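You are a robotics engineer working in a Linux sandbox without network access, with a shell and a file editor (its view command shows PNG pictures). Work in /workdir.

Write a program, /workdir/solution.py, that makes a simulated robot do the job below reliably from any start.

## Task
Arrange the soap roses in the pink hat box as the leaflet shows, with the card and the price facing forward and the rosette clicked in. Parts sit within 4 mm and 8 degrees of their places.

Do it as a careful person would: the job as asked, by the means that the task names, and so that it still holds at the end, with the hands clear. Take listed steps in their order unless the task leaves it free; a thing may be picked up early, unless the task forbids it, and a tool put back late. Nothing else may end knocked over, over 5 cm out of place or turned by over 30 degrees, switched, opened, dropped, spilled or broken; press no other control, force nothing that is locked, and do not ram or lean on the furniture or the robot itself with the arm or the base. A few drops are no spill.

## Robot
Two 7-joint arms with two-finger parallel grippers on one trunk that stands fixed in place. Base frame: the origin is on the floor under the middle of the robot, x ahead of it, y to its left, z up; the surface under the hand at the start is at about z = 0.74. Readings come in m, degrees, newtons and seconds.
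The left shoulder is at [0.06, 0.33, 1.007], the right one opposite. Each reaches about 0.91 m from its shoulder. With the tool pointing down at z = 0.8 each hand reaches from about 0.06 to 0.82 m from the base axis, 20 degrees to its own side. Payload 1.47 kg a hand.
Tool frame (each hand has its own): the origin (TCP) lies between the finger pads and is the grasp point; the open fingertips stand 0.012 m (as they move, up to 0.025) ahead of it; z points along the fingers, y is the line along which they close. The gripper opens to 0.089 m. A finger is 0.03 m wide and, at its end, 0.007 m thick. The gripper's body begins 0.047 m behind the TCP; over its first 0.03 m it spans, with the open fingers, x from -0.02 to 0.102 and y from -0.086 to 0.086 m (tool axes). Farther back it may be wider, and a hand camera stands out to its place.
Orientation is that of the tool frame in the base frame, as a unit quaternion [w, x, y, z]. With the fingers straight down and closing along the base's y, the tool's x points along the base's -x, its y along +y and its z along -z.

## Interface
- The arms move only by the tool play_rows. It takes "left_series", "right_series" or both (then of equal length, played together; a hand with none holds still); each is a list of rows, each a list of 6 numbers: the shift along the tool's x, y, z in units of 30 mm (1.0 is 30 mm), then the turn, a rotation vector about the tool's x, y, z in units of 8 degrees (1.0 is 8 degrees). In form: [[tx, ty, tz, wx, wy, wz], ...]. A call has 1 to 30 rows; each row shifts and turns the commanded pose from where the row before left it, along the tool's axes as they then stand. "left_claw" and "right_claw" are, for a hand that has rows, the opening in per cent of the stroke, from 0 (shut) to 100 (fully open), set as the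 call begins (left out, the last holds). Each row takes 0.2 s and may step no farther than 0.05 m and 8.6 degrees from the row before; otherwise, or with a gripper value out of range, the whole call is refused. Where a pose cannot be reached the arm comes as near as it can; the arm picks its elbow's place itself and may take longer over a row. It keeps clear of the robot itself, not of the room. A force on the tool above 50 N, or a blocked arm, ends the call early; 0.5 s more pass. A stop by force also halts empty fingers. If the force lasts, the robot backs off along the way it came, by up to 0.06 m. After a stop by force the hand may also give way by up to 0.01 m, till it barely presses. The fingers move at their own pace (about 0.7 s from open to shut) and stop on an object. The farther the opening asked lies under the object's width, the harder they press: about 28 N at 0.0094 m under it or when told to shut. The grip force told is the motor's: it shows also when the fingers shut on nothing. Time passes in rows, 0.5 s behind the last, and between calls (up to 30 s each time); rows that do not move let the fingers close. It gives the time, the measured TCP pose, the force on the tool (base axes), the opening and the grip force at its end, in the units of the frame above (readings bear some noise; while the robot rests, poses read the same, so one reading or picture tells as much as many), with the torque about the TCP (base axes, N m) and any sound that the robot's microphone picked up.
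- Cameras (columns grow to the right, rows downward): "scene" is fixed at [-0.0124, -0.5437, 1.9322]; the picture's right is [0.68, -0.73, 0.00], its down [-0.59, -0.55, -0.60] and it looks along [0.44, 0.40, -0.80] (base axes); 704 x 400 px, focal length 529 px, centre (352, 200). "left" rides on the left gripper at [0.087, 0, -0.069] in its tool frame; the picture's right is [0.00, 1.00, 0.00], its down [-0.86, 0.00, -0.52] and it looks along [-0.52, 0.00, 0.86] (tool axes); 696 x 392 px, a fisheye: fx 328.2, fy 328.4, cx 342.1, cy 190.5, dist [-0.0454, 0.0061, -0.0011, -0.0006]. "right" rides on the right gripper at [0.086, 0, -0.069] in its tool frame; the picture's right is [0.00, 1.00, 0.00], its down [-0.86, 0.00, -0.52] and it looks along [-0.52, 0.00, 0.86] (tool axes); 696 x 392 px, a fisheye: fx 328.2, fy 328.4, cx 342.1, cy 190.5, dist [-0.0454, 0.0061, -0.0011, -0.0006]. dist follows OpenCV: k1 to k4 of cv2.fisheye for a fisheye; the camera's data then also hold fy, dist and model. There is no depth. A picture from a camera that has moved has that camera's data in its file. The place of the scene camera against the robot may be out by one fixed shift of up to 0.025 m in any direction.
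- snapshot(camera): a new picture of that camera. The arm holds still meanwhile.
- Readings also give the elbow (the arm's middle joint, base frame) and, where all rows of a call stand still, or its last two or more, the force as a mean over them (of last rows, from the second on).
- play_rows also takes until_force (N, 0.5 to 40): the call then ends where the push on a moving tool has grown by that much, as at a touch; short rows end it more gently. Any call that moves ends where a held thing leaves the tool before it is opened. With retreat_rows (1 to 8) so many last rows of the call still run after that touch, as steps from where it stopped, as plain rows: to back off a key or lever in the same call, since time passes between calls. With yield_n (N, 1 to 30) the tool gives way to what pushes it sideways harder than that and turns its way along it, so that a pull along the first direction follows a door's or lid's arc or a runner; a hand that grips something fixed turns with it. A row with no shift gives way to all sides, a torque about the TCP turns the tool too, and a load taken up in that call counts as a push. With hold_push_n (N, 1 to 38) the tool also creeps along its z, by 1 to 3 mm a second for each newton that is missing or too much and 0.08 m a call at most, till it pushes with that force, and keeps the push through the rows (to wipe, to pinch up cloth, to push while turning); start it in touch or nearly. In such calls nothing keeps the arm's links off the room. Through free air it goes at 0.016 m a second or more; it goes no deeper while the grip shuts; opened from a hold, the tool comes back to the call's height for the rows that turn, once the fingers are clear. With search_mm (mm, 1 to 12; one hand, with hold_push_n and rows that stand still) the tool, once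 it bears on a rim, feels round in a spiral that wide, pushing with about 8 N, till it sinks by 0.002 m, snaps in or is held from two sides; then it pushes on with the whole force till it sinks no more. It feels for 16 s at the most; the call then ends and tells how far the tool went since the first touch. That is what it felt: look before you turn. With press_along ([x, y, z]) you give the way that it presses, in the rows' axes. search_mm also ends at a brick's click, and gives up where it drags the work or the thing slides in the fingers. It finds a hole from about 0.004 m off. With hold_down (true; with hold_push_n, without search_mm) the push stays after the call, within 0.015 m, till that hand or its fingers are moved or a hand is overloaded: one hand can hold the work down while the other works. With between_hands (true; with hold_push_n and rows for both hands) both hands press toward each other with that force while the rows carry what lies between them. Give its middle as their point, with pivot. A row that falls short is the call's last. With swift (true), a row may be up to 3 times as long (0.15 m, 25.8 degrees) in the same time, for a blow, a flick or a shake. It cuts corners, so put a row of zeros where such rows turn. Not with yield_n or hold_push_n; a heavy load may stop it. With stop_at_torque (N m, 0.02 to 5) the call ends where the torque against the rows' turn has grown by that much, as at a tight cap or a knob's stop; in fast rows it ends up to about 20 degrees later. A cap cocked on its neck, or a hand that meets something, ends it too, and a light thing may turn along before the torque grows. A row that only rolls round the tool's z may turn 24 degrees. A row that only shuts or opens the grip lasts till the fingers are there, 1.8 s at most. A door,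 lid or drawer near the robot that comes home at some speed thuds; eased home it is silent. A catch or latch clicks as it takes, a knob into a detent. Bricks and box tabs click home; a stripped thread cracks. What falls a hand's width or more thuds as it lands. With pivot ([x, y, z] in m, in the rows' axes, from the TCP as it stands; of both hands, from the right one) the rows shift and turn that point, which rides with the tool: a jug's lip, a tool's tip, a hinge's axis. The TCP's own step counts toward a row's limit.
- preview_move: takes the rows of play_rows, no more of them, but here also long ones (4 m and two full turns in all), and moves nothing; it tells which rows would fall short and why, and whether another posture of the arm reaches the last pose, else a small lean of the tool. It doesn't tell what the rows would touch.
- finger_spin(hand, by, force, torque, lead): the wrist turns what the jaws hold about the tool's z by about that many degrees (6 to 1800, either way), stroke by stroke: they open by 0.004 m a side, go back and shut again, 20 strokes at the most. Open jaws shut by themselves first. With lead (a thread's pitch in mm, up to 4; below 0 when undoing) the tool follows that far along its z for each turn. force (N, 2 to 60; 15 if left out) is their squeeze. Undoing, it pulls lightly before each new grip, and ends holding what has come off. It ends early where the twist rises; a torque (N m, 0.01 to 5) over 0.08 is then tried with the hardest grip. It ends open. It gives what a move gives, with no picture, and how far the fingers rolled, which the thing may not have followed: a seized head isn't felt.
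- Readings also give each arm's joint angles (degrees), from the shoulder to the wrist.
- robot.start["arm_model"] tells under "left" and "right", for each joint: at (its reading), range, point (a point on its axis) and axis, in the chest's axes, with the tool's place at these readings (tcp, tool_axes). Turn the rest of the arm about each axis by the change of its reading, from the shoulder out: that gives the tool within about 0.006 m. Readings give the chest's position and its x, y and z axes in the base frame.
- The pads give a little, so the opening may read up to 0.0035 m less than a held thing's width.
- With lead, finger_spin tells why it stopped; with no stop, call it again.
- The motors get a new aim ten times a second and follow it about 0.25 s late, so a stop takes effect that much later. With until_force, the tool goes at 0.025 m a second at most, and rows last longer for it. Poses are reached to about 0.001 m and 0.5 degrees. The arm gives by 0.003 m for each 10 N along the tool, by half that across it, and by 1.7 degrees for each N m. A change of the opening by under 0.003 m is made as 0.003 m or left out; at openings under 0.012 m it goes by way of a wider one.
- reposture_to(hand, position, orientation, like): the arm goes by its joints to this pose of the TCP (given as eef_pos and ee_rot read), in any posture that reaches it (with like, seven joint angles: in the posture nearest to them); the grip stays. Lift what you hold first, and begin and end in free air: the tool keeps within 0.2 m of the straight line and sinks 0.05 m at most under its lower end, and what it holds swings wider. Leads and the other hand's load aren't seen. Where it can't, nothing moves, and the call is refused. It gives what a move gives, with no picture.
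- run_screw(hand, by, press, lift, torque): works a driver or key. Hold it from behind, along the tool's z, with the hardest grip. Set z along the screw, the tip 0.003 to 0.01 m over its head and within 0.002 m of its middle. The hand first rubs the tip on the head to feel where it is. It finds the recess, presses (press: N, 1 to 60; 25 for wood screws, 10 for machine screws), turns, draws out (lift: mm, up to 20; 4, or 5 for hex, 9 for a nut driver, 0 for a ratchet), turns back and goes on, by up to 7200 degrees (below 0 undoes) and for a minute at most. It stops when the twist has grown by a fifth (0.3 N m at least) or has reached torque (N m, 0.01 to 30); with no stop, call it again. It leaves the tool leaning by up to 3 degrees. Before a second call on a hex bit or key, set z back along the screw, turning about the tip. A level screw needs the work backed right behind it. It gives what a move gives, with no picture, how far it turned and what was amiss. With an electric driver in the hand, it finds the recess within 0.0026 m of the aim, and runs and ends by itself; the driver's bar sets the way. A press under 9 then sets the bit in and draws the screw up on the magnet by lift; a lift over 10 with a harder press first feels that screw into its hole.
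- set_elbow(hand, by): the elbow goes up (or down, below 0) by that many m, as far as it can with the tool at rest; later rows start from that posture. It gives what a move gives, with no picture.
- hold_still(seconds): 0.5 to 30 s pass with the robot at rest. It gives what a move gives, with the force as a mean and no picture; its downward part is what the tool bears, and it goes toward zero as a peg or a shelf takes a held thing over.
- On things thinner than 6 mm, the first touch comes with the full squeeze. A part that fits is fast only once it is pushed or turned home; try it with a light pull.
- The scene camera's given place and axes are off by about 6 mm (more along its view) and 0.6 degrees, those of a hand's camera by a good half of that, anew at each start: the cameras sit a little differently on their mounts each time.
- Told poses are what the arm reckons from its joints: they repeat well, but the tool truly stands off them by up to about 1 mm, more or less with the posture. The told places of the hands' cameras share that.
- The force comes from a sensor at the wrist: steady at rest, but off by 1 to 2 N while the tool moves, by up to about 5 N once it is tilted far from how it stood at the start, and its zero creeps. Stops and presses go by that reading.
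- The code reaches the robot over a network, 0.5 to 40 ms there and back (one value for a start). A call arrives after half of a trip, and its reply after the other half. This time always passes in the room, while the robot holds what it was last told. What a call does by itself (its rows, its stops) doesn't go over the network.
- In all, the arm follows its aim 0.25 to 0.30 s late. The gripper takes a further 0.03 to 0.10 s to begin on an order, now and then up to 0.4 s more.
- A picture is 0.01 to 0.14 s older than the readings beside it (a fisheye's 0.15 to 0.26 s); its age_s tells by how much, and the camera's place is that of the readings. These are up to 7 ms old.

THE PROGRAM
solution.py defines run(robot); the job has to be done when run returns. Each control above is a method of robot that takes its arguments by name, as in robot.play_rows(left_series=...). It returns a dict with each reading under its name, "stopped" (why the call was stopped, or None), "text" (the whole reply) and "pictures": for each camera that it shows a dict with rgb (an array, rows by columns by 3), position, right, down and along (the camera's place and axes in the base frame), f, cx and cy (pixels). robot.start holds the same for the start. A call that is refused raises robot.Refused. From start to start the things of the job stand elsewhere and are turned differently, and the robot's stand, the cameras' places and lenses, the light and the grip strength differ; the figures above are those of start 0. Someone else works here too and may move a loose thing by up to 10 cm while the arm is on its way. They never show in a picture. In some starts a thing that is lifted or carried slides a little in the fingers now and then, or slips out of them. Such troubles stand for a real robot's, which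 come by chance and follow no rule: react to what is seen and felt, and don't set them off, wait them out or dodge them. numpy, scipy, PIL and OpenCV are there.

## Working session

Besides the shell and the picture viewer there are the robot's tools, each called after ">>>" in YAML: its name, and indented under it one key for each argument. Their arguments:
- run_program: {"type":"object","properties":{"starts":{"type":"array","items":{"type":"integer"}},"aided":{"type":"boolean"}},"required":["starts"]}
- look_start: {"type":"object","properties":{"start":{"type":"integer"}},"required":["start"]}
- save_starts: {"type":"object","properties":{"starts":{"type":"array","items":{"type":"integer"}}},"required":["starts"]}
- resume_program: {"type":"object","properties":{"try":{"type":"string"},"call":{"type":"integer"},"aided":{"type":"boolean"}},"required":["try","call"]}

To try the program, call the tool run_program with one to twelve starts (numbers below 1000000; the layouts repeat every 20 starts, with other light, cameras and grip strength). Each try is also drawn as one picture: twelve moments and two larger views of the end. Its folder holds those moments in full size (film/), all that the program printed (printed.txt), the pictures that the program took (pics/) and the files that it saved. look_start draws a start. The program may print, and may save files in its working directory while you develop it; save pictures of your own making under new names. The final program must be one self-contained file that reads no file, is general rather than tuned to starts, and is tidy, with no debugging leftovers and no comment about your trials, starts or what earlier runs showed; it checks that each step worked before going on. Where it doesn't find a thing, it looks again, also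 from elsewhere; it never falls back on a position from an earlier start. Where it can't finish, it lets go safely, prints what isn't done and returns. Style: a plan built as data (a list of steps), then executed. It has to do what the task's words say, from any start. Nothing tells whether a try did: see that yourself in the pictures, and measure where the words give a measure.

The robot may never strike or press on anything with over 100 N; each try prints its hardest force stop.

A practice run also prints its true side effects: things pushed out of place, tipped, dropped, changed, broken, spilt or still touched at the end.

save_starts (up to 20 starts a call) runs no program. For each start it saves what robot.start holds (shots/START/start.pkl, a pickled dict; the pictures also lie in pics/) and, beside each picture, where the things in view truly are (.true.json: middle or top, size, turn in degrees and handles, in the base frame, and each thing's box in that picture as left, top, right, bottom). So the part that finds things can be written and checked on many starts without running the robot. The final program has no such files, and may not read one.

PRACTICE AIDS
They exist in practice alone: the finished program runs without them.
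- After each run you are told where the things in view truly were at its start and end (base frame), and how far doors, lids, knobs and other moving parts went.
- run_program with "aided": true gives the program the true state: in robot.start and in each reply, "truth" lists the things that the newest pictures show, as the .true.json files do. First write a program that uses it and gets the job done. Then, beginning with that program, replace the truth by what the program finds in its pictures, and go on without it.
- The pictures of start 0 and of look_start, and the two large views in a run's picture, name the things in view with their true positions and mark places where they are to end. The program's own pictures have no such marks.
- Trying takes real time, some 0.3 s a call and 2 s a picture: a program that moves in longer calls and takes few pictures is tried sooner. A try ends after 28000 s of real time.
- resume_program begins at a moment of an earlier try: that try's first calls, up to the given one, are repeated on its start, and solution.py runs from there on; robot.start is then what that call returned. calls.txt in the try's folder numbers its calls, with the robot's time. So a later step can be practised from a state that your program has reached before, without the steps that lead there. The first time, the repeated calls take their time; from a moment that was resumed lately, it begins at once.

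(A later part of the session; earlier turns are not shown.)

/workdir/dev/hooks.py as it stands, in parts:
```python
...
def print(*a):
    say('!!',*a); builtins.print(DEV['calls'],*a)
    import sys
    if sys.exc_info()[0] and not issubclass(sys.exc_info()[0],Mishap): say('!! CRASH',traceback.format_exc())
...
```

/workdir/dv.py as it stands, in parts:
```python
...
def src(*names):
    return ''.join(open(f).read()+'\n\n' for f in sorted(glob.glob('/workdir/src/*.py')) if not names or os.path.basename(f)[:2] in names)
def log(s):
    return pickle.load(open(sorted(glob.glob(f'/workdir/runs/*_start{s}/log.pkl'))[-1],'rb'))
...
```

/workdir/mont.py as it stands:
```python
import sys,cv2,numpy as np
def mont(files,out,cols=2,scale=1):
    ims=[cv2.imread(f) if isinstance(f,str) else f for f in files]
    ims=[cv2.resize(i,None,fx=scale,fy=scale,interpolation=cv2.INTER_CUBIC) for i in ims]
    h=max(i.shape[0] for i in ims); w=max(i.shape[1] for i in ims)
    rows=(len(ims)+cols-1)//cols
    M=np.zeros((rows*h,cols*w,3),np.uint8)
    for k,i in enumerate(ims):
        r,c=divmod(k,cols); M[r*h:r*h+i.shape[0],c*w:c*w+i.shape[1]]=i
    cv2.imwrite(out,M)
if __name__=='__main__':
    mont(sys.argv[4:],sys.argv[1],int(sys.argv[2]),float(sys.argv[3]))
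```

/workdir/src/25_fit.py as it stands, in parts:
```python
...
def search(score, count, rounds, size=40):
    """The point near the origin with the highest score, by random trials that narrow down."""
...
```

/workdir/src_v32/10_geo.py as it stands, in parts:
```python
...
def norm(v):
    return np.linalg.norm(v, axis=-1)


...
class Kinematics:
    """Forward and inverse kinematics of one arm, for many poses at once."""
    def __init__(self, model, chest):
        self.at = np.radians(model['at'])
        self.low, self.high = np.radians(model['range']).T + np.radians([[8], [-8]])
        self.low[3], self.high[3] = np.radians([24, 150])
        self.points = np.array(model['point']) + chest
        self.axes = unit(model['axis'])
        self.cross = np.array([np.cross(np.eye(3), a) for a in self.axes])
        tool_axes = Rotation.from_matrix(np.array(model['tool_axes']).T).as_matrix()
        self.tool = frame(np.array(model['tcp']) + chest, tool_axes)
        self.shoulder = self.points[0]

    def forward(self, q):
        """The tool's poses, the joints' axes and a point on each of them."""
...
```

```bash
cd /workdir; cat > t33.py <<'E'
import re,glob,numpy as np
for f in sorted(glob.glob('runs/03[2-8]_start*/log.txt')):
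    for l in open(f):
        m=re.search(r'\[(\d+) .*swing off (\w+) (\w+) \[(.*?)\] elbow \[(.*?)\] q \[(.*?)\]',l)
        if m:
            d,e,q=[np.array(m[k].split(),float) for k in (4,5,6)]
            print(f[5:17],m[1],m[2][0],m[3],'want',(q-d).astype(int),'got',q.astype(int))
        if 'REFUSED' in l: print(f[5:17],l[:330].strip())
E
python t33.py | grep -v "03[367]_" | cut -c1-330
```

```text
032_start103 465 r False want [ 30  43   0 132   6 -79  15] got [ 88  82 -69 135   9 -70  87]
032_start103 851 r False want [ 33  40   0 128  -3 -72 -10] got [ 88  81 -74 128   1 -72  63]
032_start103 890 r False want [ 25  29   0 134 -11 -66  -7] got [ 82  70 -79 130 -11 -77  59]
032_start105 [131 181s 248r] REFUSED reposture_to it found no way there; nothing moved {'hand': 'left', 'position': [0.305, -0.275, 0.807], 'orientation': [0.035, 0.957, 0.091, 0.272], 'like': [102.177, 46.894, -33.818, 91.466, -10.857, 39.901, 98.023]} [122.7, 37.7, -60.8, 124.9, 14.6, -1.4, 116.0]
032_start105 133 l False want [ 77  58   0  50 -42  92  75] got [111  46 -44 101   2  29  99]
032_start105 [868 1256s 1356r] REFUSED reposture_to it found no way there; nothing moved {'hand': 'right', 'position': [0.275, 0.116, 0.837], 'orientation': [0.298, 0.731, 0.608, 0.09], 'like': [77.916, 24.586, -0.001, 109.948, -37.156, 65.665, 20.231]} [32.4, -2.0, 4.4, 119.6, -22.2, 74.4, 2.3]
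032_start105 870 r False want [ 78  24   0 110 -37  66  20] got [ 62  25  18 110 -43  70  24]
032_start105 [870 1259s 1358r] REFUSED reposture_to it found no way there; nothing moved {'hand': 'right', 'position': [0.275, 0.116, 0.837], 'orientation': [0.298, 0.731, 0.608, 0.09], 'like': [77.916, 24.586, -0.001, 109.948, -37.156, 65.665, 20.231]} [61.6, 25.1, 17.5, 109.8, -43.3, 69.7, 23.9]
032_start105 872 r False want [ 78  24   0 110 -37  66  20] got [ 62  25  18 110 -43  70  24]
032_start106 [132 178s 263r] REFUSED reposture_to it found no way there; nothing moved {'hand': 'left', 'position': [0.335, -0.344, 0.831], 'orientation': [-0.154, 0.786, -0.524, 0.289], 'like': [76.664, 53.745, -0.006, 66.941, -45.558, 54.958, 34.96]} [67.2, 50.5, 0.5, 70.9, -7.2, 49.4, 23.7]
032_start106 [275 371s 442r] REFUSED reposture_to it found no way there; nothing moved {'hand': 'left', 'position': [0.158, 0.013, 1.047], 'orientation': [0.377, 0.641, 0.578, 0.337], 'like': [107.436, -28.23, 3.036, 145.687, -56.668, 87.259, -149.627]} [74.7, -31.6, 3.7, 142.9, -42.9, 87.0, -120.7]
032_start106 277 l False want [ 107  -28    3  145  -56   87 -150] got [  89  -30   15  146  -51   82 -149]
032_start106 [277 373s 445r] REFUSED reposture_to it found no way there; nothing moved {'hand': 'left', 'position': [0.176, -0.044, 0.967], 'orientation': [0.377, 0.641, 0.578, 0.337], 'like': [102.75, -10.328, -0.001, 142.795, -63.737, 75.218, -139.064]} [89.2, -30.2, 15.0, 146.2, -51.3, 82.0, -149.1]
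032_start106 279 l False want [ 103  -10    0  143  -63   75 -139] got [  89  -30   15  146  -51   82 -149]
032_start106 [279 374s 446r] REFUSED reposture_to it found no way there; nothing moved {'hand': 'left', 'position': [0.175, 0.01, 1.011], 'orientation': [0.515, 0.211, 0.822, 0.117], 'like': [95.299, -21.216, 11.325, 146.866, -57.268, 83.351, -80.287]} [89.2, -29.9, 15.1, 146.1, -51.3, 82.0, -148.9]
032_start106 281 l False want [113   5   0 149 -75  87 125] got [  89  -30   15  146  -51   82 -149]
032_start106 [281 375s 447r] REFUSED reposture_to it found no way there; nothing moved {'hand': 'left', 'position': [0.175, 0.01, 1.011], 'orientation': [0.515, 0.211, 0.822, 0.117], 'like': [95.299, -21.216, 11.325, 146.866, -57.268, 83.351, -80.287]} [89.2, -29.9, 15.1, 146.1, -51.3, 82.0, -148.9]
032_start106 283 l False want [113   5   0 149 -75  87 125] got [  89  -30   15  146  -51   82 -149]
032_start106 [283 376s 448r] REFUSED reposture_to it found no way there; nothing moved {'hand': 'left', 'position': [0.182, 0.001, 1.015], 'orientation': [0.502, 0.145, 0.849, 0.077], 'like': [92.223, -21.031, 11.237, 144.776, -56.172, 80.985, -74.398]} [89.2, -29.9, 15.1, 146.1, -51.3, 82.0, -148.9]
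032_start106 285 l False want [101   5   0 141 -70  78 142] got [  89  -30   15  146  -51   82 -149]
032_start106 [285 377s 449r] REFUSED reposture_to it found no way there; nothing moved {'hand': 'left', 'position': [0.182, 0.001, 1.015], 'orientation': [0.502, 0.145, 0.849, 0.077], 'like': [92.223, -21.031, 11.237, 144.776, -56.172, 80.985, -74.398]} [89.2, -29.9, 15.1, 146.1, -51.3, 82.0, -148.9]
032_start106 287 l False want [101   5   0 141 -70  78 142] got [  89  -30   15  146  -51   82 -149]
032_start106 [291 382s 458r] REFUSED reposture_to it found no way there; nothing moved {'hand': 'left', 'position': [0.158, -0.023, 1.04], 'orientation': [0.415, -0.165, 0.888, -0.109], 'like': [118.923, -22.814, -12.905, 137.167, -54.097, 85.283, -36.387]} [126.7, -40.5, -17.1, 148.9, -55.6, 80.6, -95.9]
032_start106 293 l False want [ 95  32   0 101 -49 100 147] got [118 -28 -11 141 -53  83 -57]
032_start106 [295 388s 467r] REFUSED reposture_to it found no way there; nothing moved {'hand': 'left', 'position': [0.217, -0.099, 0.909], 'orientation': [-0.138, 0.785, 0.248, 0.55], 'like': [95.0, 31.592, -0.001, 101.075, -49.475, 99.687, 146.68]} [103.6, 11.7, -4.7, 114.4, -50.7, 94.0, 78.6]
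032_start106 297 l False want [ 95  32   0 101 -49  99 147] got [104  20  -7 109 -49  95 107]
032_start106 [300 392s 472r] REFUSED reposture_to it found no way there; nothing moved {'hand': 'left', 'position': [0.162, 0.065, 1.087], 'orientation': [-0.232, 0.822, -0.249, 0.457], 'like': [111.09, -27.408, 1.512, 138.207, -49.935, 105.682, 80.966]} [102.0, 4.8, -4.3, 132.7, -58.0, 80.1, 95.3]
032_start106 302 l False want [111 -27   1 138 -50 106  81] got [104  -9   0 135 -54  91  89]
032_start106 [302 394s 474r] REFUSED reposture_to it found no way there; nothing moved {'hand': 'left', 'position': [0.161, 0.046, 1.088], 'orientation': [-0.231, 0.82, -0.246, 0.463], 'like': [108.205, -23.744, 3.139, 135.581, -50.587, 104.058, 81.19]} [103.8, -9.2, 0.2, 134.9, -54.1, 91.1, 88.8]
032_start106 304 l False want [108 -24   3 136 -50 104  81] got [104  -9   0 135 -54  91  89]
032_start106 [325 426s 513r] REFUSED reposture_to it found no way there; nothing moved {'hand': 'left', 'position': [0.162, -0.018, 1.016], 'orientation': [0.41, -0.197, 0.878, -0.148], 'like': [116.209, -24.242, -11.25, 142.757, -56.562, 80.498, -28.08]} [126.6, -40.4, -17.5, 148.5, -55.6, 80.5, -96.4]
032_start106 [331 433s 522r] REFUSED reposture_to it found no way there; nothing moved {'hand': 'left', 'position': [0.163, 0.064, 1.089], 'orientation': [-0.235, 0.821, -0.252, 0.456], 'like': [110.857, -27.335, 1.502, 137.887, -50.062, 105.839, 80.183]} [101.8, 4.7, -4.3, 132.5, -58.0, 80.3, 94.5]
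032_start106 333 l False want [111 -27   1 138 -50 106  80] got [104 -10   0 135 -54  92  88]
032_start106 [333 434s 524r] REFUSED reposture_to it found no way there; nothing moved {'hand': 'left', 'position': [0.161, 0.048, 1.092], 'orientation': [-0.233, 0.817, -0.251, 0.464], 'like': [108.214, -24.319, 3.482, 135.674, -50.69, 104.492, 80.284]} [103.8, -9.9, 0.5, 135.2, -54.2, 91.5, 88.0]
032_start106 335 l False want [108 -25   3 136 -50 105  80] got [104 -10   0 135 -54  92  88]
032_start106 [356 466s 562r] REFUSED reposture_to it found no way there; nothing moved {'hand': 'left', 'position': [0.161, -0.016, 1.015], 'orientation': [0.411, -0.197, 0.878, -0.149], 'like': [116.15, -24.489, -11.057, 143.182, -56.565, 80.541, -27.844]} [126.5, -40.8, -17.2, 149.1, -55.6, 80.6, -96.1]
032_start106 [362 474s 571r] REFUSED reposture_to it found no way there; nothing moved {'hand': 'left', 'position': [0.163, 0.065, 1.088], 'orientation': [-0.236, 0.821, -0.251, 0.456], 'like': [106.982, -27.487, 4.662, 138.281, -49.213, 104.565, 79.432]} [98.4, 4.8, -0.8, 132.6, -58.1, 80.5, 94.8]
032_start106 364 l False want [107 -28   5 138 -49 104  80] got [100 -10   4 135 -54  91  88]
032_start106 [364 475s 573r] REFUSED reposture_to it found no way there; nothing moved {'hand': 'left', 'position': [0.161, 0.049, 1.09], 'orientation': [-0.235, 0.817, -0.249, 0.464], 'like': [104.513, -24.321, 6.428, 135.953, -50.051, 103.439, 79.69]} [100.3, -9.7, 3.7, 135.3, -53.9, 91.1, 87.9]
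032_start106 366 l False want [104 -25   7 136 -50 103  80] got [100 -10   4 135 -54  91  88]
032_start106 [387 508s 612r] REFUSED reposture_to it found no way there; nothing moved {'hand': 'left', 'position': [0.161, -0.017, 1.015], 'orientation': [0.41, -0.196, 0.878, -0.148], 'like': [116.133, -24.339, -11.057, 142.981, -56.45, 80.459, -28.031]} [126.5, -40.6, -17.2, 148.8, -55.4, 80.5, -96.4]
032_start106 [393 516s 621r] REFUSED reposture_to it found no way there; nothing moved {'hand': 'left', 'position': [0.163, 0.064, 1.088], 'orientation': [-0.234, 0.822, -0.251, 0.454], 'like': [110.52, -27.428, 1.68, 138.039, -49.825, 105.502, 80.342]} [101.5, 4.7, -4.1, 132.6, -57.9, 80.0, 94.7]
032_start106 395 l False want [111 -28   2 138 -50 106  80] got [104 -10   1 135 -54  92  88]
032_start106 [395 517s 623r] REFUSED reposture_to it found no way there; nothing moved {'hand': 'left', 'position': [0.161, 0.048, 1.091], 'orientation': [-0.234, 0.818, -0.249, 0.463], 'like': [107.894, -24.149, 3.649, 135.625, -50.479, 104.449, 80.4]} [103.5, -9.7, 0.7, 135.1, -54.0, 91.5, 88.1]
032_start106 397 l False want [108 -25   4 136 -50 105  80] got [104 -10   1 135 -54  92  88]
032_start106 [418 549s 661r] REFUSED reposture_to it found no way there; nothing moved {'hand': 'left', 'position': [0.161, -0.016, 1.014], 'orientation': [0.411, -0.198, 0.878, -0.148], 'like': [116.185, -24.239, -11.122, 143.043, -56.527, 80.564, -27.75]} [126.6, -40.4, -17.3, 148.8, -55.5, 80.7, -96.0]
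032_start106 420 l False want [ 97   5   0 132 -58  81  95] got [ 90 -27  11 145 -49  72 -44]
032_start106 [424 557s 671r] REFUSED reposture_to it found no way there; nothing moved {'hand': 'left', 'position': [0.163, 0.066, 1.087], 'orientation': [-0.237, 0.821, -0.251, 0.455], 'like': [93.482, -28.901, 15.447, 139.154, -46.438, 100.026, 75.987]} [86.6, 4.9, 11.2, 132.7, -58.7, 81.2, 95.3]
032_start106 426 l False want [ 93 -29  16 139 -46 100  76] got [ 88 -12  15 136 -52  90  86]
032_start106 [426 558s 673r] REFUSED reposture_to it found no way there; nothing moved {'hand': 'left', 'position': [0.162, 0.055, 1.1], 'orientation': [-0.234, 0.817, -0.248, 0.464], 'like': [91.932, -27.399, 16.757, 136.471, -47.552, 100.553, 75.416]} [88.4, -12.4, 14.9, 136.2, -52.4, 90.1, 85.6]
032_start106 428 l False want [ 92 -27  17 136 -47 100  76] got [ 88 -12  15 136 -52  90  86]
032_start106 [449 589s 713r] REFUSED reposture_to it found no way there; nothing moved {'hand': 'left', 'position': [0.161, -0.018, 1.014], 'orientation': [0.409, -0.196, 0.878, -0.149], 'like': [116.298, -24.202, -11.315, 142.963, -56.617, 80.228, -27.834]} [126.7, -40.4, -17.6, 148.8, -55.7, 80.1, -96.1]
032_start106 [455 597s 723r] REFUSED reposture_to it found no way there; nothing moved {'hand': 'left', 'position': [0.163, 0.064, 1.088], 'orientation': [-0.237, 0.82, -0.25, 0.457], 'like': [110.836, -26.917, 1.524, 137.831, -50.012, 105.874, 80.573]} [101.8, 5.2, -4.2, 132.2, -57.9, 80.5, 94.8]
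032_start106 457 l False want [111 -27   1 138 -50 106  81] got [104 -10   0 135 -54  92  88]
032_start106 [457 598s 725r] REFUSED reposture_to it found no way there; nothing moved {'hand': 'left', 'position': [0.161, 0.05, 1.091], 'orientation': [-0.233, 0.819, -0.248, 0.461], 'like': [108.12, -24.49, 3.402, 135.705, -50.394, 104.586, 80.343]} [103.7, -10.1, 0.4, 135.3, -53.9, 91.5, 88.0]
032_start106 459 l False want [108 -25   3 136 -50 105  80] got [104 -10   0 135 -54  92  88]
032_start106 [459 599s 726r] REFUSED reposture_to it found no way there; nothing moved {'hand': 'left', 'position': [0.161, 0.048, 1.092], 'orientation': [-0.233, 0.819, -0.248, 0.462], 'like': [108.093, -24.258, 3.471, 135.427, -50.436, 104.615, 80.352]} [103.7, -9.9, 0.5, 135.0, -53.9, 91.6, 88.0]
032_start106 461 l False want [108 -24   3 135 -51 105  80] got [104 -10   0 135 -54  92  88]
032_start106 [461 600s 727r] REFUSED reposture_to it found no way there; nothing moved {'hand': 'left', 'position': [0.161, 0.048, 1.092], 'orientation': [-0.233, 0.819, -0.248, 0.462], 'like': [108.093, -24.258, 3.471, 135.427, -50.436, 104.615, 80.352]} [103.7, -9.9, 0.5, 135.0, -53.9, 91.6, 88.0]
032_start106 463 l False want [108 -24   3 135 -51 105  80] got [104 -10   0 135 -54  92  88]
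032_start106 [463 601s 728r] REFUSED reposture_to it found no way there; nothing moved {'hand': 'left', 'position': [0.161, 0.048, 1.092], 'orientation': [-0.233, 0.819, -0.248, 0.462], 'like': [108.093, -24.258, 3.471, 135.427, -50.436, 104.615, 80.352]} [103.7, -9.9, 0.5, 135.0, -53.9, 91.6, 88.0]
032_start106 465 l False want [108 -24   3 135 -51 105  80] got [104 -10   0 135 -54  92  88]
032_start106 [465 602s 730r] REFUSED reposture_to it found no way there; nothing moved {'hand': 'left', 'position': [0.161, 0.048, 1.092], 'orientation': [-0.233, 0.819, -0.248, 0.462], 'like': [108.093, -24.258, 3.471, 135.427, -50.436, 104.615, 80.352]} [103.7, -9.9, 0.5, 135.0, -53.9, 91.6, 88.0]
032_start106 467 l False want [108 -24   3 135 -51 105  80] got [104 -10   0 135 -54  92  88]
032_start106 [467 602s 731r] REFUSED reposture_to it found no way there; nothing moved {'hand': 'left', 'position': [0.161, 0.048, 1.092], 'orientation': [-0.233, 0.819, -0.248, 0.462], 'like': [108.093, -24.258, 3.471, 135.427, -50.436, 104.615, 80.352]} [103.7, -9.9, 0.5, 135.0, -53.9, 91.6, 88.0]
032_start106 469 l False want [108 -24   3 135 -51 105  80] got [104 -10   0 135 -54  92  88]
032_start106 [469 603s 732r] REFUSED reposture_to it found no way there; nothing moved {'hand': 'left', 'position': [0.161, 0.048, 1.092], 'orientation': [-0.233, 0.819, -0.248, 0.462], 'like': [108.093, -24.258, 3.471, 135.427, -50.436, 104.615, 80.352]} [103.7, -9.9, 0.5, 135.0, -53.9, 91.6, 88.0]
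032_start106 471 l False want [108 -24   3 135 -51 105  80] got [104 -10   0 135 -54  92  88]
032_start106 [471 604s 733r] REFUSED reposture_to it found no way there; nothing moved {'hand': 'left', 'position': [0.161, 0.048, 1.092], 'orientation': [-0.233, 0.819, -0.248, 0.462], 'like': [108.093, -24.258, 3.471, 135.427, -50.436, 104.615, 80.352]} [103.7, -9.9, 0.5, 135.0, -53.9, 91.6, 88.0]
032_start106 473 l False want [108 -24   3 135 -51 105  80] got [104 -10   0 135 -54  92  88]
032_start106 [473 605s 734r] REFUSED reposture_to it found no way there; nothing moved {'hand': 'left', 'position': [0.161, 0.048, 1.092], 'orientation': [-0.233, 0.819, -0.248, 0.462], 'like': [108.093, -24.258, 3.471, 135.427, -50.436, 104.615, 80.352]} [103.7, -9.9, 0.5, 135.0, -53.9, 91.6, 88.0]
032_start106 475 l False want [108 -24   3 135 -51 105  80] got [104 -10   0 135 -54  92  88]
032_start106 [475 606s 735r] REFUSED reposture_to it found no way there; nothing moved {'hand': 'left', 'position': [0.161, 0.048, 1.092], 'orientation': [-0.233, 0.819, -0.248, 0.462], 'like': [108.093, -24.258, 3.471, 135.427, -50.436, 104.615, 80.352]} [103.7, -9.9, 0.5, 135.0, -53.9, 91.6, 88.0]
032_start106 477 l False want [108 -24   3 135 -51 105  80] got [104 -10   0 135 -54  92  88]
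032_start106 [477 607s 736r] REFUSED reposture_to it found no way there; nothing moved {'hand': 'left', 'position': [0.161, 0.048, 1.092], 'orientation': [-0.233, 0.819, -0.248, 0.462], 'like': [108.093, -24.258, 3.471, 135.427, -50.436, 104.615, 80.352]} [103.7, -9.9, 0.5, 135.0, -53.9, 91.6, 88.0]
< truncated lines 76-153 >
...-50.436, 104.615, 80.352]} [103.7, -9.9, 0.5, 135.0, -53.9, 91.6, 88.0]
032_start106 557 l False want [108 -24   3 135 -51 105  80] got [104 -10   0 135 -54  92  88]
032_start106 [557 641s 779r] REFUSED reposture_to it found no way there; nothing moved {'hand': 'left', 'position': [0.161, 0.048, 1.092], 'orientation': [-0.233, 0.819, -0.248, 0.462], 'like': [108.093, -24.258, 3.471, 135.427, -50.436, 104.615, 80.352]} [103.7, -9.9, 0.5, 135.0, -53.9, 91.6, 88.0]
032_start106 559 l False want [108 -24   3 135 -51 105  80] got [104 -10   0 135 -54  92  88]
032_start106 [559 642s 780r] REFUSED reposture_to it found no way there; nothing moved {'hand': 'left', 'position': [0.161, 0.048, 1.092], 'orientation': [-0.233, 0.819, -0.248, 0.462], 'like': [108.093, -24.258, 3.471, 135.427, -50.436, 104.615, 80.352]} [103.7, -9.9, 0.5, 135.0, -53.9, 91.6, 88.0]
032_start106 561 l False want [108 -24   3 135 -51 105  80] got [104 -10   0 135 -54  92  88]
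032_start106 [561 643s 781r] REFUSED reposture_to it found no way there; nothing moved {'hand': 'left', 'position': [0.161, 0.048, 1.092], 'orientation': [-0.233, 0.819, -0.248, 0.462], 'like': [108.093, -24.258, 3.471, 135.427, -50.436, 104.615, 80.352]} [103.7, -9.9, 0.5, 135.0, -53.9, 91.6, 88.0]
032_start106 563 l False want [108 -24   3 135 -51 105  80] got [104 -10   0 135 -54  92  88]
032_start106 [563 644s 782r] REFUSED reposture_to it found no way there; nothing moved {'hand': 'left', 'position': [0.161, 0.048, 1.092], 'orientation': [-0.233, 0.819, -0.248, 0.462], 'like': [108.093, -24.258, 3.471, 135.427, -50.436, 104.615, 80.352]} [103.7, -9.9, 0.5, 135.0, -53.9, 91.6, 88.0]
032_start106 565 l False want [108 -24   3 135 -51 105  80] got [104 -10   0 135 -54  92  88]
032_start106 [565 644s 783r] REFUSED reposture_to it found no way there; nothing moved {'hand': 'left', 'position': [0.161, 0.048, 1.092], 'orientation': [-0.233, 0.819, -0.248, 0.462], 'like': [108.093, -24.258, 3.471, 135.427, -50.436, 104.615, 80.352]} [103.7, -9.9, 0.5, 135.0, -53.9, 91.6, 88.0]
032_start106 567 l False want [108 -24   3 135 -51 105  80] got [104 -10   0 135 -54  92  88]
032_start106 [567 645s 784r] REFUSED reposture_to it found no way there; nothing moved {'hand': 'left', 'position': [0.161, 0.048, 1.092], 'orientation': [-0.233, 0.819, -0.248, 0.462], 'like': [108.093, -24.258, 3.471, 135.427, -50.436, 104.615, 80.352]} [103.7, -9.9, 0.5, 135.0, -53.9, 91.6, 88.0]
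032_start106 569 l False want [108 -24   3 135 -51 105  80] got [104 -10   0 135 -54  92  88]
032_start106 [569 646s 785r] REFUSED reposture_to it found no way there; nothing moved {'hand': 'left', 'position': [0.161, 0.048, 1.092], 'orientation': [-0.233, 0.819, -0.248, 0.462], 'like': [108.093, -24.258, 3.471, 135.427, -50.436, 104.615, 80.352]} [103.7, -9.9, 0.5, 135.0, -53.9, 91.6, 88.0]
032_start106 571 l False want [108 -24   3 135 -51 105  80] got [104 -10   0 135 -54  92  88]
032_start106 [571 647s 786r] REFUSED reposture_to it found no way there; nothing moved {'hand': 'left', 'position': [0.161, 0.048, 1.092], 'orientation': [-0.233, 0.819, -0.248, 0.462], 'like': [108.093, -24.258, 3.471, 135.427, -50.436, 104.615, 80.352]} [103.7, -9.9, 0.5, 135.0, -53.9, 91.6, 88.0]
032_start106 573 l False want [108 -24   3 135 -51 105  80] got [104 -10   0 135 -54  92  88]
032_start106 [573 648s 787r] REFUSED reposture_to it found no way there; nothing moved {'hand': 'left', 'position': [0.161, 0.048, 1.092], 'orientation': [-0.233, 0.819, -0.248, 0.462], 'like': [108.093, -24.258, 3.471, 135.427, -50.436, 104.615, 80.352]} [103.7, -9.9, 0.5, 135.0, -53.9, 91.6, 88.0]
032_start106 575 l False want [108 -24   3 135 -51 105  80] got [104 -10   0 135 -54  92  88]
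032_start106 [575 649s 788r] REFUSED reposture_to it found no way there; nothing moved {'hand': 'left', 'position': [0.161, 0.048, 1.092], 'orientation': [-0.233, 0.819, -0.248, 0.462], 'like': [108.093, -24.258, 3.471, 135.427, -50.436, 104.615, 80.352]} [103.7, -9.9, 0.5, 135.0, -53.9, 91.6, 88.0]
032_start106 577 l False want [108 -24   3 135 -51 105  80] got [104 -10   0 135 -54  92  88]
032_start106 [577 650s 789r] REFUSED reposture_to it found no way there; nothing moved {'hand': 'left', 'position': [0.161, 0.048, 1.092], 'orientation': [-0.233, 0.819, -0.248, 0.462], 'like': [108.093, -24.258, 3.471, 135.427, -50.436, 104.615, 80.352]} [103.7, -9.9, 0.5, 135.0, -53.9, 91.6, 88.0]
032_start106 579 l False want [108 -24   3 135 -51 105  80] got [104 -10   0 135 -54  92  88]
032_start107 [1383 2098s 2466r] REFUSED reposture_to it found no way there; nothing moved {'hand': 'right', 'position': [0.251, 0.217, 0.839], 'orientation': [0.298, 0.731, 0.608, 0.09], 'like': [82.828, 41.25, -0.001, 82.455, -32.972, 76.723, 16.966]} [33.2, 7.4, 6.1, 103.3, -20.2, 81.6, 0.8]
032_start107 1385 r False want [ 83  42   0  82 -33  77  17] got [ 66  40  18  84 -42  82  21]
032_start107 [1385 2101s 2468r] REFUSED reposture_to it found no way there; nothing moved {'hand': 'right', 'position': [0.251, 0.217, 0.839], 'orientation': [0.298, 0.731, 0.608, 0.09], 'like': [82.828, 41.25, -0.001, 82.455, -32.972, 76.723, 16.966]} [66.1, 39.6, 18.3, 84.0, -42.4, 81.7, 21.3]
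032_start107 1387 r False want [ 83  42   0  82 -33  77  17] got [ 66  40  18  84 -42  82  21]
032_start107 [1387 2102s 2468r] REFUSED reposture_to it found no way there; nothing moved {'hand': 'right', 'position': [0.231, 0.225, 0.82], 'orientation': [0.334, 0.825, 0.403, 0.215], 'like': [88.117, 49.269, -0.002, 75.378, -39.696, 84.543, 50.659]} [66.1, 39.6, 18.3, 84.0, -42.4, 81.7, 21.3]
032_start107 1389 r False want [ 88  50   0  75 -39  85  50] got [ 66  40  18  84 -42  82  21]
032_start107 [1389 2103s 2469r] REFUSED reposture_to it found no way there; nothing moved {'hand': 'right', 'position': [0.231, 0.225, 0.82], 'orientation': [0.334, 0.825, 0.403, 0.215], 'like': [88.117, 49.269, -0.002, 75.378, -39.696, 84.543, 50.659]} [66.1, 39.6, 18.3, 84.0, -42.4, 81.7, 21.3]
032_start107 1391 r False want [ 88  50   0  75 -39  85  50] got [ 66  40  18  84 -42  82  21]
032_start107 1665 r False want [ 32  40   0 128  -2 -72 -10] got [ 88  81 -74 128   2 -72  63]
032_start108 [538 763s 837r] REFUSED reposture_to it found no way there; nothing moved {'hand': 'right', 'position': [0.338, 0.36, 0.834], 'orientation': [0.343, 0.208, 0.896, 0.188], 'like': [76.655, 51.831, -0.01, 72.933, -59.479, 46.957, -37.606]} [60.5, 50.9, 0.4, 60.5, -35.3, 63.1, -83.0]
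032_start108 540 r False want [ 77  52   0  73 -60  47 -38] got [ 80  52  -7  73 -52  45 -43]
032_start108 [540 766s 838r] REFUSED reposture_to it found no way there; nothing moved {'hand': 'right', 'position': [0.338, 0.36, 0.834], 'orientation': [0.343, 0.208, 0.896, 0.188], 'like': [76.655, 51.831, -0.01, 72.933, -59.479, 46.957, -37.606]} [79.5, 51.5, -7.0, 72.9, -51.6, 45.2, -43.1]
032_start108 542 r False want [ 77  52   0  73 -60  47 -37] got [ 80  52  -7  73 -52  45 -43]
032_start110 [240 339s 440r] REFUSED reposture_to it found no way there; nothing moved {'hand': 'left', 'position': [0.311, -0.164, 0.844], 'orientation': [0.384, -0.482, 0.774, -0.145], 'like': [79.094, 27.914, -0.003, 109.102, -58.735, 61.212, 1.548]} [55.0, 38.2, 1.6, 78.1, 2.0, 76.0, -13.7]
032_start110 242 l False want [ 79  28   0 109 -59  62   2] got [ 79  30  -5 104 -46  62  -2]
032_start110 [242 342s 442r] REFUSED reposture_to it found no way there; nothing moved {'hand': 'left', 'position': [0.311, -0.164, 0.844], 'orientation': [0.384, -0.482, 0.774, -0.145], 'like': [79.094, 27.914, -0.003, 109.102, -58.735, 61.212, 1.548]} [79.4, 29.7, -5.2, 104.1, -45.6, 61.6, -2.4]
032_start110 244 l False want [ 79  28   0 109 -59  62   2] got [ 79  30  -5 104 -46  62  -2]
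032_start110 [244 343s 443r] REFUSED reposture_to it found no way there; nothing moved {'hand': 'left', 'position': [0.33, -0.184, 0.856], 'orientation': [0.361, -0.315, 0.877, 0.025], 'like': [76.671, 34.049, -0.002, 94.592, -45.536, 68.53, -39.843]} [79.3, 29.7, -5.2, 104.1, -45.6, 61.7, -2.4]
032_start110 246 l False want [ 77  34   0  94 -46  69 -40] got [112  39 -44 104 -20  53 -24]
032_start110 [246 344s 444r] REFUSED reposture_to it found no way there; nothing moved {'hand': 'left', 'position': [0.33, -0.184, 0.856], 'orientation': [0.361, -0.315, 0.877, 0.025], 'like': [76.671, 34.049, -0.002, 94.592, -45.536, 68.53, -39.843]} [111.9, 39.2, -44.2, 104.1, -19.6, 52.7, -24.2]
032_start110 248 l False want [ 77  34   0  94 -46  69 -40] got [112  39 -44 104 -20  53 -24]
032_start110 [248 345s 445r] REFUSED reposture_to it found no way there; nothing moved {'hand': 'left', 'position': [0.294, -0.156, 0.822], 'orientation': [0.381, -0.617, 0.617, -0.305], 'like': [83.786, 30.602, -0.004, 113.351, -70.091, 65.019, 43.167]} [111.9, 39.2, -44.2, 104.1, -19.6, 52.6, -24.2]
032_start110 250 l False want [ 84  30   0 113 -70  65  43] got [112  39 -44 104 -20  53 -24]
032_start110 [250 346s 446r] REFUSED reposture_to it found no way there; nothing moved {'hand': 'left', 'position': [0.294, -0.156, 0.822], 'orientation': [0.381, -0.617, 0.617, -0.305], 'like': [83.786, 30.602, -0.004, 113.351, -70.091, 65.019, 43.167]} [111.9, 39.2, -44.2, 104.1, -19.6, 52.6, -24.2]
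032_start110 252 l False want [ 84  30   0 113 -70  65  43] got [112  39 -44 104 -20  53 -24]
032_start111 [423 595s 695r] REFUSED reposture_to it found no way there; nothing moved {'hand': 'right', 'position': [0.249, 0.164, 0.821], 'orientation': [0.334, 0.825, 0.403, 0.215], 'like': [85.426, 37.987, -0.002, 94.867, -42.014, 76.952, 54.48]} [35.7, 6.1, 6.5, 110.2, -26.0, 82.0, 23.8]
032_start111 425 r False want [ 86  38   0  95 -43  77  54] got [ 68  32  11  98 -44  81  51]
032_start111 [425 597s 696r] REFUSED reposture_to it found no way there; nothing moved {'hand': 'right', 'position': [0.249, 0.164, 0.821], 'orientation': [0.334, 0.825, 0.403, 0.215], 'like': [85.426, 37.987, -0.002, 94.867, -42.014, 76.952, 54.48]} [67.7, 31.9, 11.2, 97.8, -43.5, 80.8, 51.1]
032_start111 427 r False want [ 86  38   0  95 -42  77  54] got [ 68  32  11  98 -44  81  51]
032_start111 [427 598s 698r] REFUSED reposture_to it found no way there; nothing moved {'hand': 'right', 'position': [0.269, 0.156, 0.84], 'orientation': [0.298, 0.731, 0.608, 0.09], 'like': [79.628, 30.73, -0.001, 99.929, -35.469, 69.533, 18.841]} [67.8, 32.1, 11.2, 97.5, -43.6, 80.9, 51.1]
032_start111 429 r False want [ 80  31   0 100 -36  70  19] got [ 68  32  11  98 -44  81  51]
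032_start111 [429 599s 698r] REFUSED reposture_to it found no way there; nothing moved {'hand': 'right', 'position': [0.269, 0.156, 0.84], 'orientation': [0.298, 0.731, 0.608, 0.09], 'like': [79.628, 30.73, -0.001, 99.929, -35.469, 69.533, 18.841]} [67.8, 31.9, 11.3, 97.9, -43.8, 80.7, 50.9]
032_start111 431 r False want [ 80  31   0 100 -36  70  19] got [ 68  32  11  98 -44  81  51]
032_start111 833 r False want [ 31  40   0 128  -3 -72 -10] got [-17  63  61 129  -3 -70 -62]
032_start112 [957 1363s 1485r] REFUSED reposture_to it found no way there; nothing moved {'hand': 'right', 'position': [0.246, 0.174, 0.967], 'orientation': [0.149, 0.888, 0.203, 0.386], 'like': [86.97, 15.764, 1.144, 106.553, -51.555, 73.773, 84.956]} [27.9, 39.7, 0.8, 64.6, 3.7, 75.5, 12.1]
032_start112 959 r False want [ 87  16   1 107 -52  74  85] got [ 81  18   2 103 -47  74  78]
032_start112 [959 1369s 1488r] REFUSED reposture_to it found no way there; nothing moved {'hand': 'right', 'position': [0.246, 0.174, 0.827], 'orientation': [0.149, 0.888, 0.203, 0.386], 'like': [86.636, 29.158, -0.003, 110.088, -57.492, 62.834, 98.965]} [80.6, 17.9, 1.7, 103.0, -46.8, 73.8, 77.9]
032_start112 961 r False want [ 87  29   0 110 -58  63  99] got [ 81  18   2 103 -47  74  78]
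032_start112 [961 1370s 1489r] REFUSED reposture_to it found no way there; nothing moved {'hand': 'right', 'position': [0.245, 0.201, 0.818], 'orientation': [0.134, 0.892, -0.054, 0.428], 'like': [88.755, 42.635, -0.003, 90.598, -50.587, 77.622, 121.421]} [80.7, 18.1, 1.8, 103.1, -46.8, 73.7, 78.2]
032_start112 963 r False want [ 89  43   0  90 -51  78 121] got [ 81  18   2 103 -47  74  78]
032_start112 [963 1371s 1489r] REFUSED reposture_to it found no way there; nothing moved {'hand': 'right', 'position': [0.245, 0.201, 0.818], 'orientation': [0.134, 0.892, -0.054, 0.428], 'like': [88.755, 42.635, -0.003, 90.598, -50.587, 77.622, 121.421]} [80.7, 18.1, 1.8, 103.1, -46.8, 73.7, 78.2]
032_start112 965 r False want [ 89  43   0  90 -51  78 121] got [ 81  18   2 103 -47  74  78]
032_start112 1039 r False want [ 38  30   1 133   5 -65 -12] got [ 97  78 -84 132  -7 -67  69]
038_start114 446 r False want [ 28  41   0 140   4 -85  16] got [ 87  78 -66 142  10 -77  83]
038_start114 767 r False want [ 28  18  -1 147  -7 -69  -9] got [-38  61  83 147   8 -69 -74]
038_start114 825 l False want [ 34  26   1 138   9 -69   8] got [ 96  75 -84 139  -6 -67  87]
038_start115 465 r False want [ 24  33   0 149   2 -82 -85] got [ 72  50 -53 149   2 -81 -47]
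038_start116 453 r False want [ 25  35   0 148   2 -86  16] got [ 86  72 -68 149   6 -82  80]
038_start117 355 r False want [ 27  36   0 143   4 -83  16] got [ 88  75 -70 145   6 -78  83]
038_start117 735 r False want [ 27  28   0 134  -9 -67  -8] got [-23  48  62 135  -1 -64 -52]
038_start117 764 r False want [ 32  40   0 127  -3 -71 -10] got [-16  63  60 128  -3 -69 -62]
038_start117 1105 r False want [ 43  34   0 134  10 -72 -13] got [ 99  65 -69 136   4 -66  48]
038_start118 356 r False want [ 28  36   0 145   4 -84  17] got [ 89  74 -69 147   6 -79  83]
038_start118 466 r True want [ 60  48 -35 144   7 -85  42] got [ 87  76 -65 146  10 -80  81]
038_start118 868 r False want [ 27  27   0 138  -7 -68  -8] got [ 87  70 -80 135 -10 -77  60]
038_start118 923 r False want [ 34  36   0 140  11 -79  15] got [ 97  81 -76 143   5 -68  92]
038_start119 462 r False want [ 16  33  -5 148 -10 -82 -83] got [ -31   44   46  149   -9  -77 -116]
038_start119 809 r False want [ 33  29   0 132  -2 -65 -10] got [-16  48  61 132   5 -65 -53]
038_start119 894 r False want [ 22  36  -4 140 -17 -80  -7] got [-32  55  56 143 -15 -69 -52]
038_start120 [513 731s 981r] REFUSED reposture_to it found no way there; nothing moved {'hand': 'right', 'position': [0.675, 0.038, 0.972], 'orientation': [-0.016, 0.949, 0.31, 0.054], 'like': [30.744, 55.199, 0.0, 34.677, 0.393, 83.743, -5.424]} [21.6, 28.5, 7.6, 84.5, 42.9, 67.3, 35.6]
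038_start120 2742 l False want [ 26  38  -1 133 -12 -74 -14] got [-24  59  59 136  -9 -66 -63]
038_start121 [454 642s 784r] REFUSED reposture_to it found no way there; nothing moved {'hand': 'right', 'position': [0.547, -0.112, 0.919], 'orientation': [0.344, 0.453, 0.61, 0.551], 'like': [26.531, 32.803, 0.098, 147.494, 5.23, -81.339, -85.474]} [15.4, 13.2, -3.1, 139.0, 3.7, -28.3, -83.3]
```

```bash
cd /workdir; cat > t34.py <<'E'
from dv import *
import re
exec(src())
st=log(20)['start']; K={h[0]:Kinematics(st['arm_model'][h],np.array(st['chest position'])) for h in ('left','right')}
for f in sorted(glob.glob('runs/03[28]_start*/log.txt')):
    for l in open(f):
        m=re.search(r'\[(\d+) .*swing off (\w+) (\w+) \[(.*?)\] elbow \[(.*?)\] q \[(.*?)\]',l)
        if m:
            d,e,q=[np.array(m[k].split(),float) for k in (4,5,6)]
            if q[5]<-50:
                k=K[m[2][0]]; out=[]
                for x in (q-d,q):
                    T,D,P=k.forward(np.radians(x)[None]); r=norm((P[0,4:]-k.shoulder)[:,:2]); out+= [r.round(3),P[0,4:,2].round(2)]
                print(f[5:17],m[1],m[2][0],*out,T[0,:3,3].round(2),T[0,:3,2].round(1))
E
python t34.py
```

```text
032_start103 465 r [0.345 0.345 0.449] [0.85 0.85 0.92] [0.348 0.348 0.448] [0.9  0.9  0.91] [ 0.59 -0.05  0.89] [ 0.9  0.4 -0.1]
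032_start103 851 r [0.376 0.376 0.48 ] [0.88 0.88 0.94] [0.389 0.389 0.479] [0.93 0.93 0.94] [0.59 0.01 0.92] [ 0.8  0.6 -0.1]
032_start103 890 r [0.362 0.362 0.466] [0.93 0.93 1.  ] [0.387 0.387 0.468] [0.99 0.99 1.  ] [ 0.6  -0.04  0.99] [ 0.8  0.6 -0.1]
032_start107 1665 r [0.376 0.376 0.48 ] [0.88 0.88 0.94] [0.389 0.389 0.479] [0.93 0.93 0.94] [0.59 0.01 0.92] [ 0.8  0.6 -0.1]
032_start111 833 r [0.376 0.376 0.48 ] [0.88 0.88 0.94] [0.38  0.38  0.479] [0.91 0.91 0.95] [0.59 0.01 0.93] [ 0.8  0.6 -0.1]
032_start112 1039 r [0.366 0.366 0.472] [0.93 0.93 0.99] [0.379 0.379 0.474] [1. 1. 1.] [0.56 0.04 0.98] [ 0.8  0.6 -0.1]
038_start114 446 r [0.303 0.303 0.408] [0.85 0.85 0.92] [0.312 0.312 0.409] [0.89 0.89 0.91] [ 0.56 -0.08  0.89] [ 0.9  0.4 -0.1]
038_start114 767 r [0.304 0.304 0.408] [0.96 0.96 1.02] [0.308 0.308 0.408] [1.   1.   1.02] [ 0.54 -0.04  1.  ] [ 0.8  0.6 -0.1]
038_start114 825 l [0.344 0.344 0.447] [0.94 0.94 1.01] [0.346 0.346 0.445] [1. 1. 1.] [0.57 0.03 0.99] [ 0.9 -0.4 -0.1]
038_start115 465 r [0.269 0.269 0.378] [0.88 0.88 0.94] [0.277 0.277 0.379] [0.9  0.9  0.94] [ 0.55 -0.13  0.91] [ 0.9  0.4 -0.2]
038_start116 453 r [0.271 0.271 0.376] [0.87 0.87 0.93] [0.283 0.283 0.377] [0.91 0.91 0.94] [ 0.54 -0.12  0.92] [ 0.9  0.4 -0.1]
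038_start117 355 r [0.298 0.298 0.402] [0.87 0.87 0.94] [0.305 0.305 0.4  ] [0.92 0.92 0.94] [ 0.56 -0.09  0.92] [ 0.9  0.4 -0.1]
038_start117 735 r [0.363 0.363 0.466] [0.94 0.94 1.01] [0.361 0.361 0.466] [0.96 0.96 1.  ] [ 0.59 -0.02  0.99] [ 0.8  0.6 -0.1]
038_start117 764 r [0.381 0.381 0.485] [0.88 0.88 0.95] [0.384 0.384 0.484] [0.91 0.91 0.94] [0.59 0.01 0.93] [ 0.8  0.6 -0.1]
038_start117 1105 r [0.354 0.354 0.457] [0.9  0.9  0.97] [0.354 0.354 0.458] [0.94 0.94 0.97] [0.53 0.06 0.95] [ 0.8  0.6 -0.1]
038_start118 356 r [0.286 0.286 0.392] [0.87 0.87 0.93] [0.294 0.294 0.39 ] [0.92 0.92 0.93] [ 0.54 -0.09  0.92] [ 0.9  0.4 -0.1]
038_start118 466 r [0.285 0.285 0.389] [0.86 0.86 0.91] [0.291 0.291 0.387] [0.89 0.89 0.91] [ 0.54 -0.1   0.89] [ 0.9  0.4 -0.1]
038_start118 868 r [0.343 0.343 0.448] [0.93 0.93 1.  ] [0.364 0.364 0.448] [0.99 0.99 1.  ] [ 0.58 -0.03  0.98] [ 0.8  0.6 -0.1]
038_start118 923 r [0.316 0.316 0.42 ] [0.88 0.88 0.94] [0.32  0.32  0.423] [0.94 0.94 0.95] [ 0.56 -0.05  0.93] [ 0.9  0.4 -0.1]
038_start119 462 r [0.275 0.275 0.382] [0.88 0.88 0.94] [0.275 0.275 0.384] [0.89 0.89 0.94] [ 0.57 -0.18  0.92] [ 0.9  0.4 -0.2]
038_start119 809 r [0.373 0.373 0.477] [0.94 0.94 1.  ] [0.376 0.376 0.477] [0.96 0.96 1.  ] [0.58 0.01 0.98] [ 0.8  0.6 -0.1]
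038_start119 894 r [0.316 0.316 0.417] [0.88 0.88 0.94] [0.309 0.309 0.419] [0.9  0.9  0.94] [ 0.57 -0.09  0.93] [ 0.8  0.6 -0.1]
038_start120 2742 l [0.352 0.352 0.455] [0.88 0.88 0.94] [0.346 0.346 0.454] [0.91 0.91 0.94] [0.58 0.02 0.92] [ 0.8 -0.6 -0.1]
```

```bash
cd /workdir; sed -i 's/        self.low\[3\], self.high\[3\] = np.radians(\[24, 150\])/        self.low[3], self.high[3], self.low[5] = np.radians([24, 150, -50])/' src/10_geo.py; (python fake.py 21 2>&1 | tail -5) & (python fake.py 38 2>&1 | tail -3); wait;  ./lg.sh 038 116 560 830 | grep -B3 "!!" | cut -c1-220; grep -E "^   cream" runs/038_start116/log.txt | sort | uniq -c
```

```text
21 rT:0.4 lP:2.4 rP:0.7 lH:0.8 lH:0.7 lH:1.8 rS:2.0 rS:2.3 rS:4.2 rS:2.0 lS:3.0 lS:3.2 rS:2.2 lH:0.5 lH:0.6 lH:0.3 lS:1.9 lS:2.9 rF:1.1 calls 812 short 0 swings 346 sep 60 90 90 89 60 60 60 90 60 60 60 60 89 90 59 59 60 90 57s
38 lT:0.5 lP:5.4 rP:0.7 lH:1.6 lH:1.5 lH:3.1 rS:2.2 lS:2.2 rS:2.2 rS:2.1 rS:2.0 rS:2.3 lS:2.0 lH:0.9 lS:2.5 rS:2.2 rS:2.4 lS:2.4 rF:0.9 calls 866 short 0 swings 387 sep 60 90 90 89 90 89 89 60 60 60 60 60 89 89 90 61 91 90 64s
[568 819s 953r] fit fit_0568_34.jpg pink at [ 0.613 -0.0645 0.8269] moved [ 0.1 -0.2 -0.1] [-0. -0. 0.] match [[0.96]] true-est pink soap rose [1. 0.5 0.1]
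[568 819s 955r] PLAN rose cream [ 0.0647 -0.047 ] (([0.6904, 0.4375, 0.7607]), 'lying', 'left', 'stem', 0.016, (2.0))
[576 829s 961r] fit fit_0576_35.jpg cream at [0.6912 0.4402 0.7587] moved [-2.2 1.1 -2.5] [0.5 4.6 0. ] match [[0.87, 0.92], [0.31, 0.12]] true-est cream soap rose [-0.2 -2.2 0.3]
[576 829s 961r] !! cream rose in outer hole 10: the cream rose is not where it was expected
--
[721 1039s 1185r] fit fit_0721_43.jpg pink at [0.5583 0.0116 0.8271] moved [-0.1 -0.3 -0.4] [0. 0. 0.] match [[0.9]] true-est pink soap rose [ 1.7 0.4 -0.1]
[721 1039s 1187r] PLAN rose cream [ 0.0647 -0.047 ] (([0.6904, 0.4375, 0.7607]), 'lying', 'left', 'stem', 0.016, (6.0))
[731 1057s 1199r] fit fit_0731_44.jpg cream at [0.691 0.4388 0.76 ] moved [-0.8 0.4 -1.3] [-0.4 4.1 0. ] match [[0.89, 0.92], [0.46, 0.19]] true-est cream soap rose [ 0. -0.8 -1. ]
[731 1057s 1199r] !! cream rose in outer hole 10: the cream rose is not where it was expected
--
[771 1098s 1253r] edge 0.18850000000000003
[771 1098s 1255r] PLAN rose cream [ 0.0647 -0.047 ] (([0.6904, 0.4375, 0.7607]), 'lying', 'left', 'stem', 0.016, (10.1))
[780 1126s 1277r] fit fit_0780_45.jpg cream at [0.6912 0.4389 0.7604] moved [-0.4 0.3 -1.5] [-0.6 4.1 0. ] match [[0.86, 0.92], [0.23, 0.25]] true-est cream soap rose [-0.2 -0.9 -1.4]
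[780 1126s 1277r] !! cream rose in outer hole 10: the cream rose is not where it was expected
--
[819 1163s 1329r] edge 0.18850000000000003
[819 1163s 1332r] PLAN rose cream [ 0.0647 -0.047 ] (([0.6904, 0.4375, 0.7607]), 'lying', 'left', 'stem', 0.016, (14.1))
[828 1191s 1352r] fit fit_0828_46.jpg cream at [0.6911 0.4398 0.759 ] moved [-1.8 0.9 -2.1] [0.1 3.9 0. ] match [[0.88, 0.9], [0.41, 0.12]] true-est cream soap rose [-0.1 -1.8 -0. ]
[828 1191s 1352r] !! cream rose in outer hole 10: the cream rose is not where it was expected
      1    cream rose [0.489 0.469 0.758] 0.93  
      1    cream rose [0.49  0.469 0.76 ] 0.92  
      1    cream rose [0.498 0.276 0.789] 0.80 ^ 
      1    cream rose [0.498 0.34  0.789] 0.91 ^ 
      1    cream rose [0.63  0.272 0.789] 0.87 ^ 
      2    cream rose [0.69  0.437 0.761] 0.47  
      1    cream rose [0.69  0.437 0.761] 0.58  
      1    cream rose [0.69  0.437 0.761] 0.73  
      1    cream rose [0.69  0.437 0.761] 0.92  
```

```bash
cd /workdir; cat > fv.py <<'E'
import sys,glob,cv2,numpy as np
# fv.py run start call... : fit overlays
ims=[cv2.imread(f) for c in sys.argv[3:] for f in sorted(glob.glob(f'runs/{sys.argv[1]}_start{sys.argv[2]}/fit_{int(c):04d}_*.jpg'))]
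h=max(i.shape[0] for i in ims); ims=[cv2.copyMakeBorder(i,0,h-i.shape[0],0,6,0) for i in ims]; a=np.hstack(ims)
cv2.imwrite('v/a.png',cv2.resize(a,None,fx=min(1,1500/a.shape[1]),fy=min(1,1500/a.shape[1]))); print(a.shape)
E
python fv.py 038 116 576 780
```

```text
(502, 1016, 3)
```

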